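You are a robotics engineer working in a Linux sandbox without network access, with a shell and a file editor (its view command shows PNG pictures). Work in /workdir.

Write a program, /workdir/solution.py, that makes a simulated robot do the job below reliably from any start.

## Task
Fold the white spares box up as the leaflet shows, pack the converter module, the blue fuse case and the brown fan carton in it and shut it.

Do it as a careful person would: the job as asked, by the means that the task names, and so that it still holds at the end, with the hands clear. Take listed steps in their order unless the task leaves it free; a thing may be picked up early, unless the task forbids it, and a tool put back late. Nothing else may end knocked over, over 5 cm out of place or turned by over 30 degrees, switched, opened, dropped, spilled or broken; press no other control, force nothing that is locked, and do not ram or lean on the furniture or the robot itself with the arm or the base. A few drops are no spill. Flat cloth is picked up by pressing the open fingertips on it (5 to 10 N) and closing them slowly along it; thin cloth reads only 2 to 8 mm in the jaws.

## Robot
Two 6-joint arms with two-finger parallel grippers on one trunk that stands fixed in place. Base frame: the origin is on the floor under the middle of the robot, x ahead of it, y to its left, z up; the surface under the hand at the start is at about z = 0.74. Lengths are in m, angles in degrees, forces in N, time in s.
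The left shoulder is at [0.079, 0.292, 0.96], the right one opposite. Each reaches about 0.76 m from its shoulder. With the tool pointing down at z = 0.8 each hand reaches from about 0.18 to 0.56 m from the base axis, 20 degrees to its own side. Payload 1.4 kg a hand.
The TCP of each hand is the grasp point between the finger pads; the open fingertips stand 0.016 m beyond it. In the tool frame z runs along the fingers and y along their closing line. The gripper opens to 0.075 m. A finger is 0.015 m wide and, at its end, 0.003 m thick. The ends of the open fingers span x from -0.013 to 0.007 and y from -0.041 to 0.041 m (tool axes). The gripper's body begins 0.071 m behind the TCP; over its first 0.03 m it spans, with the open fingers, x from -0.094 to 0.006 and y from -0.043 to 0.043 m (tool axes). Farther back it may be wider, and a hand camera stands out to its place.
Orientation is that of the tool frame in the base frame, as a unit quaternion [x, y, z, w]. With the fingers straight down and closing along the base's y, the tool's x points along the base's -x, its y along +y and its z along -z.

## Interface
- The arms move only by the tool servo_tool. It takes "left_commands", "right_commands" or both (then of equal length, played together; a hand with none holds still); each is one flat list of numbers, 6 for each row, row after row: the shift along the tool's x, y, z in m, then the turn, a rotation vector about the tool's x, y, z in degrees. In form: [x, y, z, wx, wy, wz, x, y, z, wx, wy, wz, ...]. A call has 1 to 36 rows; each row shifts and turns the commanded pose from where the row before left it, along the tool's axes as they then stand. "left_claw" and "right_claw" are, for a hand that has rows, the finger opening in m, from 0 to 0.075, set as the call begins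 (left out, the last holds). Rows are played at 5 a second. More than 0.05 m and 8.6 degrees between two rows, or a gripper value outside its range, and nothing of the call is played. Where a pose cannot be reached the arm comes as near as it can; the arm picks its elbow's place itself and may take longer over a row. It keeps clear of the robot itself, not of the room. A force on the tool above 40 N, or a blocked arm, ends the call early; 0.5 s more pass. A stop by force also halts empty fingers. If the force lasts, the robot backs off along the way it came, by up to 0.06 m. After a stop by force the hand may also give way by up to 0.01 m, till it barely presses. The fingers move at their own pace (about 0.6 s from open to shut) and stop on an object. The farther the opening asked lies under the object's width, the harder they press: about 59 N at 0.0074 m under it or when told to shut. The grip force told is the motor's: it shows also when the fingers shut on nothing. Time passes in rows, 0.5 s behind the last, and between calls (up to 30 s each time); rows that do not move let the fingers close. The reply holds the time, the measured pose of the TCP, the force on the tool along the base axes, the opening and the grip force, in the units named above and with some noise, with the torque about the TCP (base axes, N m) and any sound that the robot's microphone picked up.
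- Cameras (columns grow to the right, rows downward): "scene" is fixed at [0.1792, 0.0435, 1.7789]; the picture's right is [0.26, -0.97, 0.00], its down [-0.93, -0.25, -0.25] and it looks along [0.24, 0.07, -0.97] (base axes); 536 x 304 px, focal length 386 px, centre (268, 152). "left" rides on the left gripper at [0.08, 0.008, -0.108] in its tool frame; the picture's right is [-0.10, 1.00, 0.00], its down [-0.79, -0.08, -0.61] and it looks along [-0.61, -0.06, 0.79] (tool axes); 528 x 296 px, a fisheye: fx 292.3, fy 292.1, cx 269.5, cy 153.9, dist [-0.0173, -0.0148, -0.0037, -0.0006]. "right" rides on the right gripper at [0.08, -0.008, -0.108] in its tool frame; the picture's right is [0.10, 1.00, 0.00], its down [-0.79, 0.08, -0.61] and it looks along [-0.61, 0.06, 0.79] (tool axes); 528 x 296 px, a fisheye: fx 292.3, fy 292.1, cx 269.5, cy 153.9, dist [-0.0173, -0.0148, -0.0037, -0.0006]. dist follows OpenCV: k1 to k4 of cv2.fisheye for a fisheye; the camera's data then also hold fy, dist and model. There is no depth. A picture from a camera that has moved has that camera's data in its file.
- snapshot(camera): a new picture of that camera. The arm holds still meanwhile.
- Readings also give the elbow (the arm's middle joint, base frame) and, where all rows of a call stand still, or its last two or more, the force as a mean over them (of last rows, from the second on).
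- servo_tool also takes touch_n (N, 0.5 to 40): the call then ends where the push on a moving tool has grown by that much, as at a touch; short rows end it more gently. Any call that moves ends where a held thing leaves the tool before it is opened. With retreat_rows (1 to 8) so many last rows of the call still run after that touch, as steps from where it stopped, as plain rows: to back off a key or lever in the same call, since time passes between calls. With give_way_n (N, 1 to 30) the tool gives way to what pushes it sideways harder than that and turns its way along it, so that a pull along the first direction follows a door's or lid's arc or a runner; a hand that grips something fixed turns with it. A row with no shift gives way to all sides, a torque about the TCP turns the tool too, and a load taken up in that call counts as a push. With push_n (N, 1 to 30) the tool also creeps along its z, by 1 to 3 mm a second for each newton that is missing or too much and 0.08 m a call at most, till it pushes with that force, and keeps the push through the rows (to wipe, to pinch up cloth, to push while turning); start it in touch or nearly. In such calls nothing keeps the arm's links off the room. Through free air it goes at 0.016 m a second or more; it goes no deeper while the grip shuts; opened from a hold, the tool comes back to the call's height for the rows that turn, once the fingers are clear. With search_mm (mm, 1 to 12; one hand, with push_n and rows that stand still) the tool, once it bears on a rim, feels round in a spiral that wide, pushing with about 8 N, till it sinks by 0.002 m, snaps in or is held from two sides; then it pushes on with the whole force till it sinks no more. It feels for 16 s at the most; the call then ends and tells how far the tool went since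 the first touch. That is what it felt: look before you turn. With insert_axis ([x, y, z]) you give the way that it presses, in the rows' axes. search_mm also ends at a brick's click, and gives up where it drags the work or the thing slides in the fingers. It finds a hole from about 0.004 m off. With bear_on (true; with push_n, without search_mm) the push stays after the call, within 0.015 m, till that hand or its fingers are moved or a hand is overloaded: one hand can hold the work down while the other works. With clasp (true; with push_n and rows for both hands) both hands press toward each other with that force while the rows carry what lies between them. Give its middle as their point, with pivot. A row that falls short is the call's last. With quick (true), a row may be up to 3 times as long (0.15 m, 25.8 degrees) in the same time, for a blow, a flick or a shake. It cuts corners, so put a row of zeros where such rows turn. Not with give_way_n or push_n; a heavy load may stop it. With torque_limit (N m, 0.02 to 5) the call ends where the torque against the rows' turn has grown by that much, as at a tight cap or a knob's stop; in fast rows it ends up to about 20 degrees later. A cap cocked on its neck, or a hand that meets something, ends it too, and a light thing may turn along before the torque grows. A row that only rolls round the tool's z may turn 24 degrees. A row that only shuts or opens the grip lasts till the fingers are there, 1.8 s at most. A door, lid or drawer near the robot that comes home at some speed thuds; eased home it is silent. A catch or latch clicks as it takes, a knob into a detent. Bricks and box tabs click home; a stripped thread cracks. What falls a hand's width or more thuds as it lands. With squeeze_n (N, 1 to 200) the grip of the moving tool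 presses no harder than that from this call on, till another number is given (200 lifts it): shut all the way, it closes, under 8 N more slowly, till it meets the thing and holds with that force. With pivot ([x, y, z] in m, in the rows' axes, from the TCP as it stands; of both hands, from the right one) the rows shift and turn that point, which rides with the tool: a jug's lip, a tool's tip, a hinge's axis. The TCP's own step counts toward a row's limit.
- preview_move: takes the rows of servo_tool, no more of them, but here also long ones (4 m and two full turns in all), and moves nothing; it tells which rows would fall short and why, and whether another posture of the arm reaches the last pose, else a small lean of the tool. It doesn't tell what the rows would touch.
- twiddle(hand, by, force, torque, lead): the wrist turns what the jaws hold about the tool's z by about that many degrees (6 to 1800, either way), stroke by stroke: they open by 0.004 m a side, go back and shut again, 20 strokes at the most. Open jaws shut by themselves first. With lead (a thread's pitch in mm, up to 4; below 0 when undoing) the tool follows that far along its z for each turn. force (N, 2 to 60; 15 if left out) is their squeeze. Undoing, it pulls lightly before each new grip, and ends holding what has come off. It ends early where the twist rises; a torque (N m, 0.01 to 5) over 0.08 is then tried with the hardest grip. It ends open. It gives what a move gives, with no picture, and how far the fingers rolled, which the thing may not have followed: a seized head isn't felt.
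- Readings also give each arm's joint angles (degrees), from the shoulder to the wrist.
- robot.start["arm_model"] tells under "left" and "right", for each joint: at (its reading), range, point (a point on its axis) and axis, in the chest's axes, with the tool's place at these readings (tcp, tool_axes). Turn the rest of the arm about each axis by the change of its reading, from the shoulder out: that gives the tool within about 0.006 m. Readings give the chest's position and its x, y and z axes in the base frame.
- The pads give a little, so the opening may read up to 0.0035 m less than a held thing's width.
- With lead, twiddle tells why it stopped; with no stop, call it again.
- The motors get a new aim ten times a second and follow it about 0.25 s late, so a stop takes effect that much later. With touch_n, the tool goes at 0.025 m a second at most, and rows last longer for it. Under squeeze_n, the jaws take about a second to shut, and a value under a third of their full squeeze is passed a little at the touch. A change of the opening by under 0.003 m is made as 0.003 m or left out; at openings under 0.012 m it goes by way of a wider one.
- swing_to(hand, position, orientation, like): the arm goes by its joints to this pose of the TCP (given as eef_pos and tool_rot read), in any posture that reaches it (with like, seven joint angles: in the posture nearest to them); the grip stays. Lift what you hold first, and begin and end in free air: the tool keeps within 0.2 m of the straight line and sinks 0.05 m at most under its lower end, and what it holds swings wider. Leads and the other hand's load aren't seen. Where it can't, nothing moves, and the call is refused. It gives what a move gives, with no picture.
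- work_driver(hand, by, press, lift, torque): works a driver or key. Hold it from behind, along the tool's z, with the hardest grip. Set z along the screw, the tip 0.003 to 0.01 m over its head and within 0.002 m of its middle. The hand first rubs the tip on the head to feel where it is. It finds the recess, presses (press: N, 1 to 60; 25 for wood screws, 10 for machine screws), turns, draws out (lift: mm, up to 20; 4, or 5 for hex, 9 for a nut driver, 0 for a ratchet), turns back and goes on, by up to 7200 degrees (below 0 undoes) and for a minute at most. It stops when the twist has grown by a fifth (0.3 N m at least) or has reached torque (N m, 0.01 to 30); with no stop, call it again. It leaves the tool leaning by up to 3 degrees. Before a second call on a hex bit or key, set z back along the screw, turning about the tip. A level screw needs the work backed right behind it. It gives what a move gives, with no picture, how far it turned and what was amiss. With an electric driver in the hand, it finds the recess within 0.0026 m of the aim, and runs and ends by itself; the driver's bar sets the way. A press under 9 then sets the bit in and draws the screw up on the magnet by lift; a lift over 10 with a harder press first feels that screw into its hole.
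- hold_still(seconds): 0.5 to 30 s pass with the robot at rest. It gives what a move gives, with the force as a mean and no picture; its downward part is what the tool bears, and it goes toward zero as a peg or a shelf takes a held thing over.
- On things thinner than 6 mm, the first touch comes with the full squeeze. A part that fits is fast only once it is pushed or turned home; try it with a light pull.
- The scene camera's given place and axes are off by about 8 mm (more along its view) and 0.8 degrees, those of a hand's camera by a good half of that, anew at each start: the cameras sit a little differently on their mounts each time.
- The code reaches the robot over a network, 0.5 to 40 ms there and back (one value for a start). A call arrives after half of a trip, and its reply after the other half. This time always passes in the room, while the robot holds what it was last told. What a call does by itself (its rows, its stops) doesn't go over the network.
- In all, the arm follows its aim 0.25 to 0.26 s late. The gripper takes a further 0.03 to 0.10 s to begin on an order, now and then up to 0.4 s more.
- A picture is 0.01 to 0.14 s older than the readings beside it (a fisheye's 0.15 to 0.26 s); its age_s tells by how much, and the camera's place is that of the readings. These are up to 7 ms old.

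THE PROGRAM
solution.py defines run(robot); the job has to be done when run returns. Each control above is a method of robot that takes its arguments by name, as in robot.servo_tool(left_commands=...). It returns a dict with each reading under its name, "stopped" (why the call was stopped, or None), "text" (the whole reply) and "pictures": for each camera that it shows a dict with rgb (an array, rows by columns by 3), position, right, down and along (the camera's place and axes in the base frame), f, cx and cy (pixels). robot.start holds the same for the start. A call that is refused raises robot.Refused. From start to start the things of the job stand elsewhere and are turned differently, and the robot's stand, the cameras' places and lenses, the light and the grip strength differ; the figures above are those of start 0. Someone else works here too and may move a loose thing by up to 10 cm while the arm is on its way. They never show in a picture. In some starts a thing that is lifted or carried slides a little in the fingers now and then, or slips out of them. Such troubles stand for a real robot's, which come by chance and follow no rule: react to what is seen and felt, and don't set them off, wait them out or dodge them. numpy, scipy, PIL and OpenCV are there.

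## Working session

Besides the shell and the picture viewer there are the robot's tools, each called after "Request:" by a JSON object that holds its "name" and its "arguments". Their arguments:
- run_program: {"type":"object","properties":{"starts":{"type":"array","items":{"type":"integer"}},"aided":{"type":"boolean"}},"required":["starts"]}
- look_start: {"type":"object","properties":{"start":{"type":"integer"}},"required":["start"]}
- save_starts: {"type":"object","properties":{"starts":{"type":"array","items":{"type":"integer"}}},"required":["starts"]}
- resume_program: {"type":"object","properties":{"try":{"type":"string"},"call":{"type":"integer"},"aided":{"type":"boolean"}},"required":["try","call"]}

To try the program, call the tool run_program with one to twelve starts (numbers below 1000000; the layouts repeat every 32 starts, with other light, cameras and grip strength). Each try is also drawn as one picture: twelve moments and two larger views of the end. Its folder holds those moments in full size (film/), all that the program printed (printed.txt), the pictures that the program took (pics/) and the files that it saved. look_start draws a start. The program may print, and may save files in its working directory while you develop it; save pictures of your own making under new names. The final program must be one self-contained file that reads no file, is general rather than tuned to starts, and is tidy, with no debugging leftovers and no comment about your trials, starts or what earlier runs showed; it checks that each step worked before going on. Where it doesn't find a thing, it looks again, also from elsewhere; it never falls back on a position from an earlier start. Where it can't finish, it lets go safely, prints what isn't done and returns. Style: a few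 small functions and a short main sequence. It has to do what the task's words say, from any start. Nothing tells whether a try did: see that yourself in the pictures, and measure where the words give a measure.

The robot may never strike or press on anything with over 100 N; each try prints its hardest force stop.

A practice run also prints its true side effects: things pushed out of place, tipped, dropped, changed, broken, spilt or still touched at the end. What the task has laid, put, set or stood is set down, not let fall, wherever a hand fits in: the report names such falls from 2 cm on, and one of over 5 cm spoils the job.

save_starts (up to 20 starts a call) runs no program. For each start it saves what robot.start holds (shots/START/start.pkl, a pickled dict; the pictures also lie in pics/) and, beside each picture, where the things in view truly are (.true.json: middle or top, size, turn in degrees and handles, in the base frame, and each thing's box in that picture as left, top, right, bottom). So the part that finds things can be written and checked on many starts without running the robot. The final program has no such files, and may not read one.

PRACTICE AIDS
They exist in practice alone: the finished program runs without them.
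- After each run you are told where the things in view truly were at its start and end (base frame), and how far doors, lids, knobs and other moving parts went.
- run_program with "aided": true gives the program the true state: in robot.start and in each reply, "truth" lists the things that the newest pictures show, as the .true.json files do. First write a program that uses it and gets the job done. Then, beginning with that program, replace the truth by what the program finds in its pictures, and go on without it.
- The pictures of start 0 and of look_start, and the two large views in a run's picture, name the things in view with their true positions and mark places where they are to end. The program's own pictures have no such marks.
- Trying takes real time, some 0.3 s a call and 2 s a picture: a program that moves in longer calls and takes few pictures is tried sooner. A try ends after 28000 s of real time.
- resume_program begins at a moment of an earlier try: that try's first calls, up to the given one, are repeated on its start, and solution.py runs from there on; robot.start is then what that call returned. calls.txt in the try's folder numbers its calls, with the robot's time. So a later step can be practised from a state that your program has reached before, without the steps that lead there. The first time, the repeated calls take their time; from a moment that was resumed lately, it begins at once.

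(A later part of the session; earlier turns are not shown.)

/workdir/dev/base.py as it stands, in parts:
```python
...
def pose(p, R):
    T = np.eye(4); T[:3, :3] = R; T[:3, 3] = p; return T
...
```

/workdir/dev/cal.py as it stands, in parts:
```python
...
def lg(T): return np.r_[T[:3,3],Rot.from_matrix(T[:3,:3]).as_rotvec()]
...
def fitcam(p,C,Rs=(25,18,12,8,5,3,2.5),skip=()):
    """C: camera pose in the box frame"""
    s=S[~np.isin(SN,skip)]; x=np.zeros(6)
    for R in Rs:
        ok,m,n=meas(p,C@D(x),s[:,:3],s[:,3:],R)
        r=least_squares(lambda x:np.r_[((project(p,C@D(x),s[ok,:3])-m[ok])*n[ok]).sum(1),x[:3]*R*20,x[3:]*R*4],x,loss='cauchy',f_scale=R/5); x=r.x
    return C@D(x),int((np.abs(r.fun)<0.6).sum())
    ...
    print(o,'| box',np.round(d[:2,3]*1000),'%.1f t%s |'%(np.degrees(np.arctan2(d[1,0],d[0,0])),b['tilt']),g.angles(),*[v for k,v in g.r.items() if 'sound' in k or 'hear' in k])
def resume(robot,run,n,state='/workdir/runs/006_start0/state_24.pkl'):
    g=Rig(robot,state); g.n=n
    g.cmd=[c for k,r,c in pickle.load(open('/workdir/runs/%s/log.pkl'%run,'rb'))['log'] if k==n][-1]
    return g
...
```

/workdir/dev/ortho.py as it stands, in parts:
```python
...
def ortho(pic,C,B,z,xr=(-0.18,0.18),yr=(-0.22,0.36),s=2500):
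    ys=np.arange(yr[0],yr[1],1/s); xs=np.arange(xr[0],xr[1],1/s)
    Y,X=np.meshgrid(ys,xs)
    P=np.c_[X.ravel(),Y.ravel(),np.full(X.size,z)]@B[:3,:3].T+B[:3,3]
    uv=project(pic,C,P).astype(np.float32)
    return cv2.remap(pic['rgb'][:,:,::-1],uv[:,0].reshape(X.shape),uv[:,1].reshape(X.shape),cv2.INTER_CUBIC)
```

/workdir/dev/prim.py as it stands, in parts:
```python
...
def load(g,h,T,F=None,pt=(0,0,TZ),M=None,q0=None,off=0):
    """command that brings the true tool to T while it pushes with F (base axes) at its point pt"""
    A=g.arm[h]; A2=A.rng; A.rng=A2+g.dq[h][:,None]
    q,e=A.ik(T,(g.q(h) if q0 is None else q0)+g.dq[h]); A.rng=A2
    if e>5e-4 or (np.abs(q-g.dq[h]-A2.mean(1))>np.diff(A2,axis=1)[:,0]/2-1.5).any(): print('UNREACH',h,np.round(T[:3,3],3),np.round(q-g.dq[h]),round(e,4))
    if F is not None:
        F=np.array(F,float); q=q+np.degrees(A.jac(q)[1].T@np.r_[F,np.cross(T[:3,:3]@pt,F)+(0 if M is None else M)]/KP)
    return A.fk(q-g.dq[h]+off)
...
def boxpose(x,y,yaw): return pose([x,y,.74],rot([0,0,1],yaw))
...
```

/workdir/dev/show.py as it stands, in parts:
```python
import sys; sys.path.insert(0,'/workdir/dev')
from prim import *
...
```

View /workdir/v/map0.png

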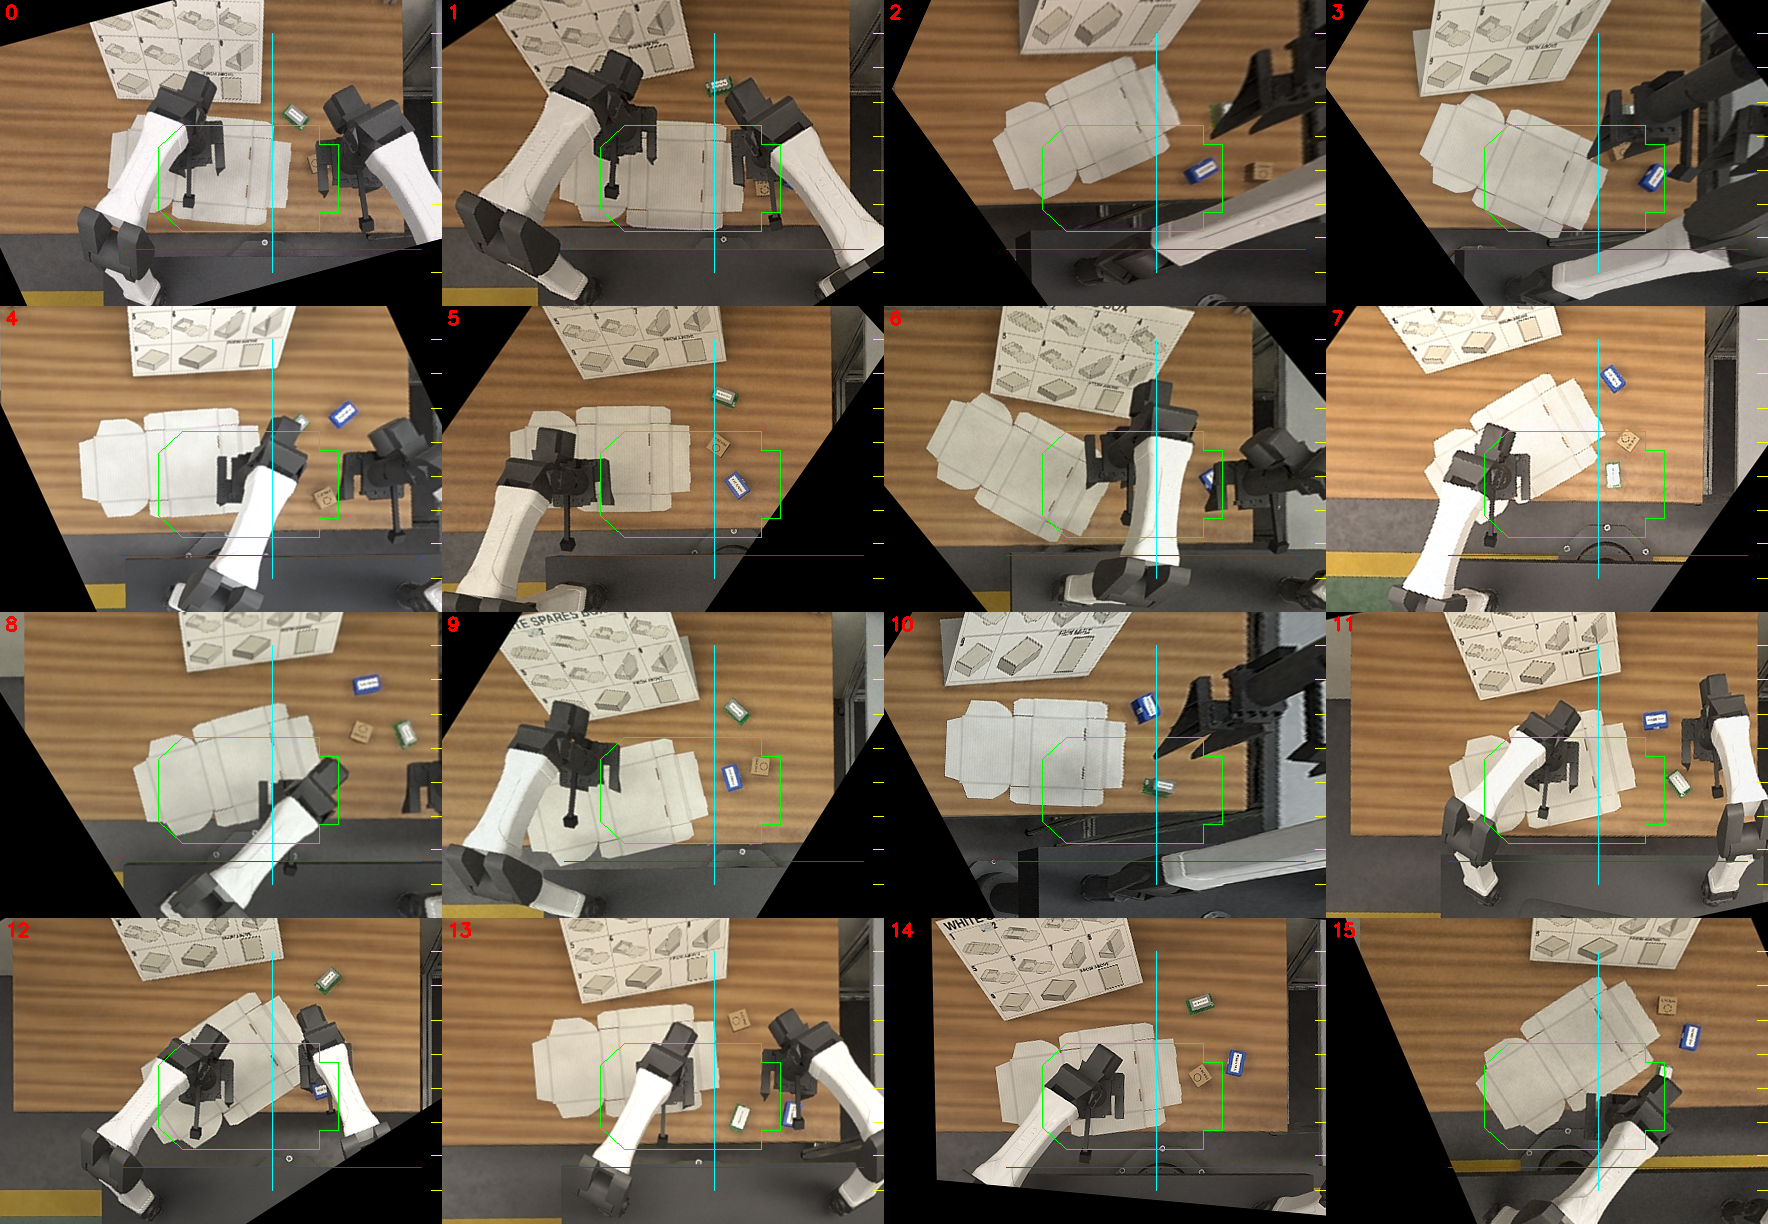

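View /workdir/v/map1.png

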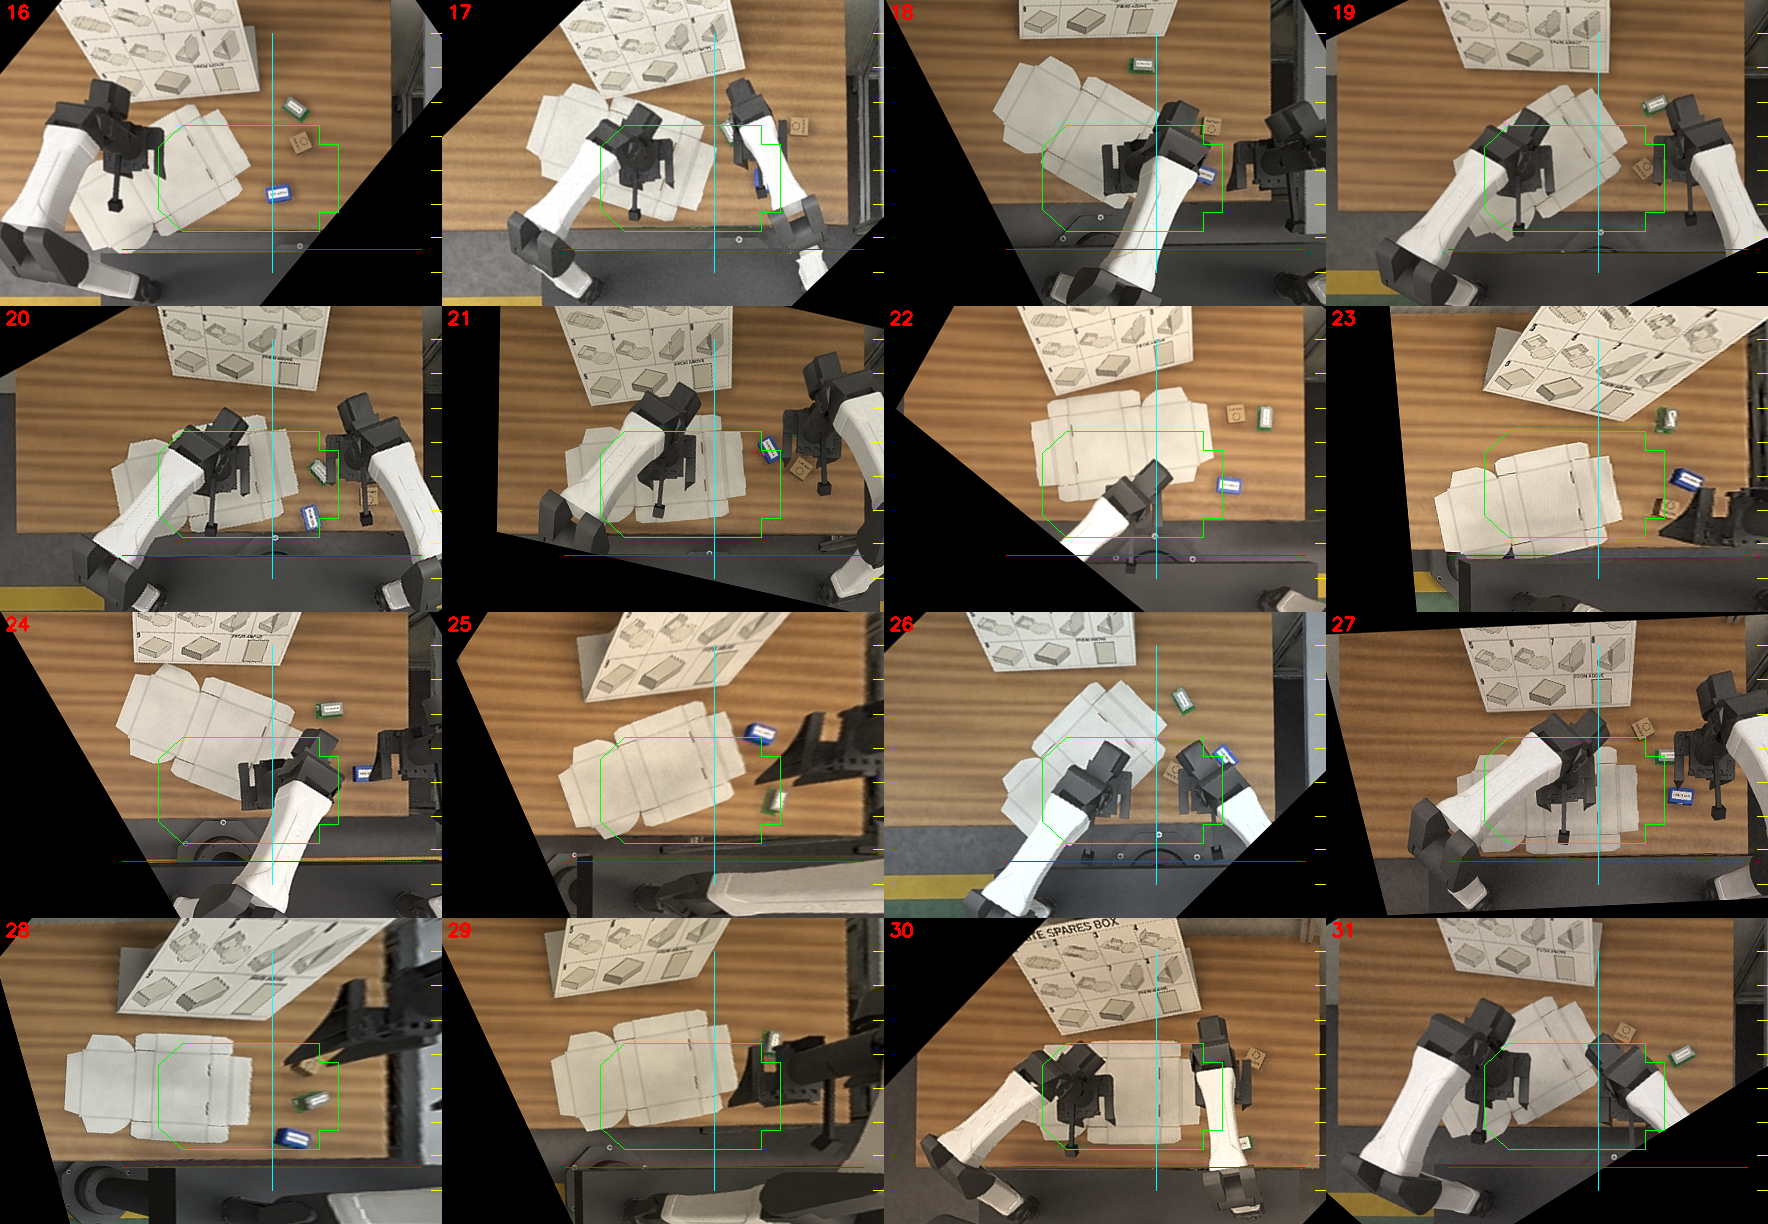

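```bash
cd /workdir; cat dev/tips.py dev/ortho.py; python3 - <<'EOF'
import pickle,numpy as np
np.set_printoptions(precision=2,suppress=True,linewidth=200)
for i in range(0,32):
    s=pickle.load(open('shots/%d/start.pkl'%i,'rb')); p=s['pictures']['scene']
    print(i,np.array(p['position']),round(p['f']),p['rgb'].shape[:2],'L',np.array(s['left_eef_pos']),'R',np.array(s['right_eef_pos']),np.round(s['left_finger_gap'],3), s['pictures']['left']['rgb'].shape[:2],round(s['pictures']['left']['f']))
print(s.keys())
EOF
```

```text
from rig import *
from scipy.optimize import least_squares
def find_tips(grey,pic,M):
    out=[]
    for s in (-1,1):
        u=project(pic,M,np.array([[.007,s*.0385,.016]]))[0]
        x0,y0=int(u[0])-32,int(u[1])-32
        w=cv2.resize(grey[y0:y0+72,x0:x0+64].astype(np.float32),None,fx=4,fy=4,interpolation=cv2.INTER_LINEAR)
        lo=np.percentile(w,3); 
        n,lab,st,_=cv2.connectedComponentsWithStats((w<lo+0.45*(np.percentile(w,60)-lo)).astype(np.uint8))
        k=np.bincount(lab[-1],minlength=n)[1:].argmax()+1
        ys,xs=np.nonzero(lab==k); top=ys<ys.min()+8
        out.append([x0+(xs[top].mean()+.5)/4-.5,y0+(ys.min())/4-.5, np.percentile(w,60)-lo])
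    return np.array(out)
if __name__=='__main__':
    for h in H:
        E=[]
        for i in range(32):
            s=pickle.load(open('shots/%d/start.pkl'%i,'rb')); p=s['pictures'][h]
            M=inv(pose(s[h+'_eef_pos'],Rot.from_quat(s[h+'_tool_rot']).as_matrix()))@campose(p)
            t=find_tips(p['rgb'].max(2),p,M)
            r=least_squares(lambda x:(project(p,M,np.array([[.007,-.0385,.016],[.007,.0385,.016]])+x)-t[:,:2]).ravel(),np.zeros(3))
            if np.abs(r.fun).max()<2 and t[:,2].min()>70: E.append(np.r_[r.x*1000,r.fun[1],M[:3,3]*1000,p['f'],p['cx'],p['cy']])
        E=np.array(E); print(h,len(E),np.round(E.mean(0),2),np.round(E.std(0),2),np.round(np.median(E,0),2),sep='\n')
    L=pickle.load(open('runs/005_start0/log.pkl','rb'))
    for h in H:
        ps=[p for p in L['pics'] if p['cam']==h and p['tag']=='cal']; p=ps[0]; M=inv(p['T'])@campose(p)
        for g in [np.max([p['rgb'].max(2) for p in ps],0),np.median([p['rgb'].max(2) for p in ps],0),ps[2]['rgb'].max(2)]:
            t=find_tips(g,p,M); r=least_squares(lambda x:(project(p,M,np.array([[.007,-.0385,.016],[.007,.0385,.016]])+x)-t[:,:2]).ravel(),np.zeros(3)); print(h,r.x*1000,r.fun)
from rig import *
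def ortho(pic,C,B,z,xr=(-0.18,0.18),yr=(-0.22,0.36),s=2500):
    ys=np.arange(yr[0],yr[1],1/s); xs=np.arange(xr[0],xr[1],1/s)
    Y,X=np.meshgrid(ys,xs)
    P=np.c_[X.ravel(),Y.ravel(),np.full(X.size,z)]@B[:3,:3].T+B[:3,3]
    uv=project(pic,C,P).astype(np.float32)
    return cv2.remap(pic['rgb'][:,:,::-1],uv[:,0].reshape(X.shape),uv[:,1].reshape(X.shape),cv2.INTER_CUBIC)
0 [0.18 0.04 1.78] 386 (304, 536) L [0.36 0.16 0.95] R [ 0.3  -0.14  1.01] 0.075 (296, 528) 292
1 [ 0.16 -0.07  1.73] 267 (304, 536) L [0.36 0.16 0.95] R [ 0.3  -0.14  0.99] 0.075 (296, 528) 292
2 [0.02 0.79 1.37] 366 (304, 536) L [0.33 0.08 0.95] R [ 0.31 -0.13  0.95] 0.075 (296, 528) 292
3 [0.12 0.72 1.49] 394 (304, 536) L [0.36 0.16 0.95] R [ 0.33 -0.07  0.95] 0.075 (296, 528) 292
4 [0.24 0.36 1.81] 304 (304, 536) L [0.29 0.16 0.98] R [ 0.31 -0.12  0.95] 0.075 (296, 528) 292
5 [ 0.24 -0.14  1.85] 418 (304, 536) L [0.3  0.26 0.95] R [ 0.3  -0.41  0.95] 0.075 (296, 528) 292
6 [0.21 0.52 1.77] 315 (304, 536) L [0.32 0.24 1.01] R [ 0.27 -0.05  0.98] 0.075 (296, 528) 292
7 [ 0.31 -0.03  1.9 ] 306 (304, 536) L [0.33 0.21 0.99] R [ 0.28 -0.43  0.97] 0.075 (296, 528) 292
8 [0.28 0.19 1.81] 260 (304, 536) L [0.27 0.04 0.95] R [ 0.3  -0.26  0.99] 0.075 (296, 528) 292
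9 [ 0.2  -0.21  1.9 ] 384 (304, 536) L [0.36 0.23 0.95] R [ 0.35 -0.5   0.95] 0.075 (296, 528) 292
10 [0.08 0.91 1.39] 353 (304, 536) L [0.33 0.21 0.95] R [ 0.27 -0.04  0.98] 0.075 (296, 528) 292
11 [ 0.05 -0.05  2.1 ] 418 (304, 536) L [0.32 0.11 0.95] R [ 0.37 -0.26  0.95] 0.075 (296, 528) 292
12 [ 0.14 -0.18  2.08] 418 (304, 536) L [0.32 0.11 0.95] R [ 0.36 -0.17  0.95] 0.075 (296, 528) 292
13 [0.1  0.18 2.1 ] 418 (304, 536) L [0.29 0.16 1.  ] R [ 0.31 -0.11  0.95] 0.075 (296, 528) 292
14 [ 0.26 -0.08  1.89] 418 (304, 536) L [0.31 0.11 0.95] R [ 0.31 -0.54  0.95] 0.075 (296, 528) 292
15 [0.35 0.26 1.8 ] 315 (304, 536) L [0.27 0.05 0.95] R [ 0.24 -0.49  0.99] 0.075 (296, 528) 292
16 [ 0.12 -0.2   1.86] 418 (304, 536) L [0.34 0.26 0.95] R [ 0.29 -0.41  0.95] 0.075 (296, 528) 292
17 [ 0.15 -0.23  2.09] 418 (304, 536) L [0.32 0.09 0.95] R [ 0.36 -0.16  0.95] 0.075 (296, 528) 292
18 [0.28 0.39 1.75] 331 (304, 536) L [0.3  0.15 1.  ] R [ 0.31 -0.13  0.95] 0.075 (296, 528) 292
19 [ 0.21 -0.05  1.79] 316 (304, 536) L [0.31 0.13 0.95] R [ 0.33 -0.21  0.95] 0.075 (296, 528) 292
20 [ 0.21 -0.03  1.78] 266 (304, 536) L [0.32 0.1  0.95] R [ 0.34 -0.19  0.95] 0.075 (296, 528) 292
21 [0.11 0.04 1.74] 418 (304, 536) L [0.32 0.11 0.95] R [ 0.37 -0.2   0.95] 0.075 (296, 528) 292
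22 [0.26 0.01 1.82] 341 (304, 536) L [0.27 0.05 0.95] R [ 0.23 -0.49  1.01] 0.075 (296, 528) 292
23 [0.32 0.77 1.5 ] 293 (304, 536) L [0.26 0.09 0.99] R [ 0.34 -0.19  0.95] 0.075 (296, 528) 292
24 [0.34 0.35 1.72] 318 (304, 536) L [0.32 0.1  0.95] R [ 0.38 -0.19  0.95] 0.075 (296, 528) 292
25 [0.14 0.8  1.39] 316 (304, 536) L [0.31 0.12 0.95] R [ 0.36 -0.16  0.95] 0.075 (296, 528) 292
26 [ 0.3  -0.    1.81] 301 (304, 536) L [0.31 0.12 0.98] R [ 0.31 -0.11  0.95] 0.075 (296, 528) 292
27 [0.09 0.   1.72] 397 (304, 536) L [0.27 0.06 0.95] R [ 0.32 -0.23  0.95] 0.075 (296, 528) 292
28 [0.18 0.97 1.33] 312 (304, 536) L [0.36 0.27 0.95] R [ 0.27 -0.    0.95] 0.075 (296, 528) 292
29 [0.22 0.69 1.61] 300 (304, 536) L [0.3  0.14 1.02] R [ 0.35 -0.18  0.95] 0.075 (296, 528) 292
30 [ 0.08 -0.37  2.08] 388 (304, 536) L [0.27 0.06 1.  ] R [ 0.3  -0.25  1.02] 0.075 (296, 528) 292
31 [ 0.16 -0.09  1.77] 378 (304, 536) L [0.29 0.17 1.02] R [ 0.26 -0.09  1.  ] 0.075 (296, 528) 292
dict_keys(['stopped', 'text', 'clock', 'left_eef_pos', 'left_tool_rot', 'left_force', 'left_ft_torque', 'left_finger_gap', 'left_grasp_force', 'left_joint angles', 'left_elbow', 'right_eef_pos', 'right_tool_rot', 'right_force', 'right_ft_torque', 'right_finger_gap', 'right_grasp_force', 'right_joint angles', 'right_elbow', 'chest position', 'chest axes', 'pictures', 'arm_model'])
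```

```bash
cd /workdir; cat > /tmp/t.py <<'EOF'
import sys; sys.path.insert(0,'/workdir/dev')
from act import *
from ortho import ortho
L=pickle.load(open('runs/006_start0/log.pkl','rb')); g=pickle.load(open('runs/006_start0/state_24.pkl','rb'))
e={h:[] for h in H}; f={h:[] for h in H}
for n,r,c in L['log']:
    if 'clock' in r:
        for h in H:
            T=pose(r[h+'_eef_pos'],Rot.from_quat(r[h+'_tool_rot']).as_matrix()); q=np.array(r[h+'_joint angles'])[[0,1,3,4,5,6]]; A=g['arm'][h]
            f[h].append(lg(inv(A.fk(q))@T)*[1000,1000,1000,57,57,57]); e[h].append(q-A.ik(c[h],q)[0])
for h in H: print(h,'fk-read',np.abs(f[h]).max(0),'\n q-qcmd',np.mean(e[h],0),np.std(e[h],0),g['dq'][h])
ps=[p for p in L['pics'] if p['cam']!='scene']; B=boxpose(.415,.133,-5); acc=[];W=[]
for p in ps:
    h=p['cam']; A=g['arm'][h]; C,n=fitcam(p,inv(B)@A.fk(p['q']+g['dq'][h])@g['M'][h])
    im=ortho(p,C,np.eye(4),.003,(-.005,.165),(-.205,.34),3000).astype(float); acc.append(im)
    im=ortho(p,C,np.diag([-1.,1,1,1]),.003,(-.005,.165),(-.205,.34),3000).astype(float); acc.append(im)
acc=np.array(acc); m=acc.max(3)>75; acc[~m]=np.nan
im=np.nan_to_num(np.nanmedian(acc,0)).astype(np.uint8)
for y in range(-200,340,20): cv2.putText(im,str(y),((y+205)*3,12),0,.35,(0,0,255),1); cv2.line(im,((y+205)*3,14),((y+205)*3,22),(0,0,255),1)
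for x in range(20,165,20): cv2.putText(im,str(x),(0,(x+5)*3),0,.35,(0,0,255),1); cv2.line(im,(0,(x+5)*3),(12,(x+5)*3),(0,0,255),1)
cv2.imwrite('v/o.png',im)
EOF
python3 /tmp/t.py 2>&1 | grep -v Warn
```

```text
left fk-read [0.5868 0.4529 0.4108 0.1182 0.1508 0.1366] 
 q-qcmd [ 0.1338 -0.0607 -0.2485  0.4002 -0.0303  0.208 ] [0.1382 0.7206 0.3342 0.5682 0.2475 0.1637] [-1.2267  1.2358 -1.3053  2.2973 -0.8647  1.8848]
right fk-read [0.3463 0.4395 0.2756 0.0446 0.151  0.0971] 
 q-qcmd [ 0.0083  0.4555 -0.2425 -0.1074  0.0286  0.1202] [0.0659 0.2595 0.1981 0.2714 0.1248 0.1501] [-2.0534  4.1161 -5.2898  6.3409 -0.8349 -5.3223]
```

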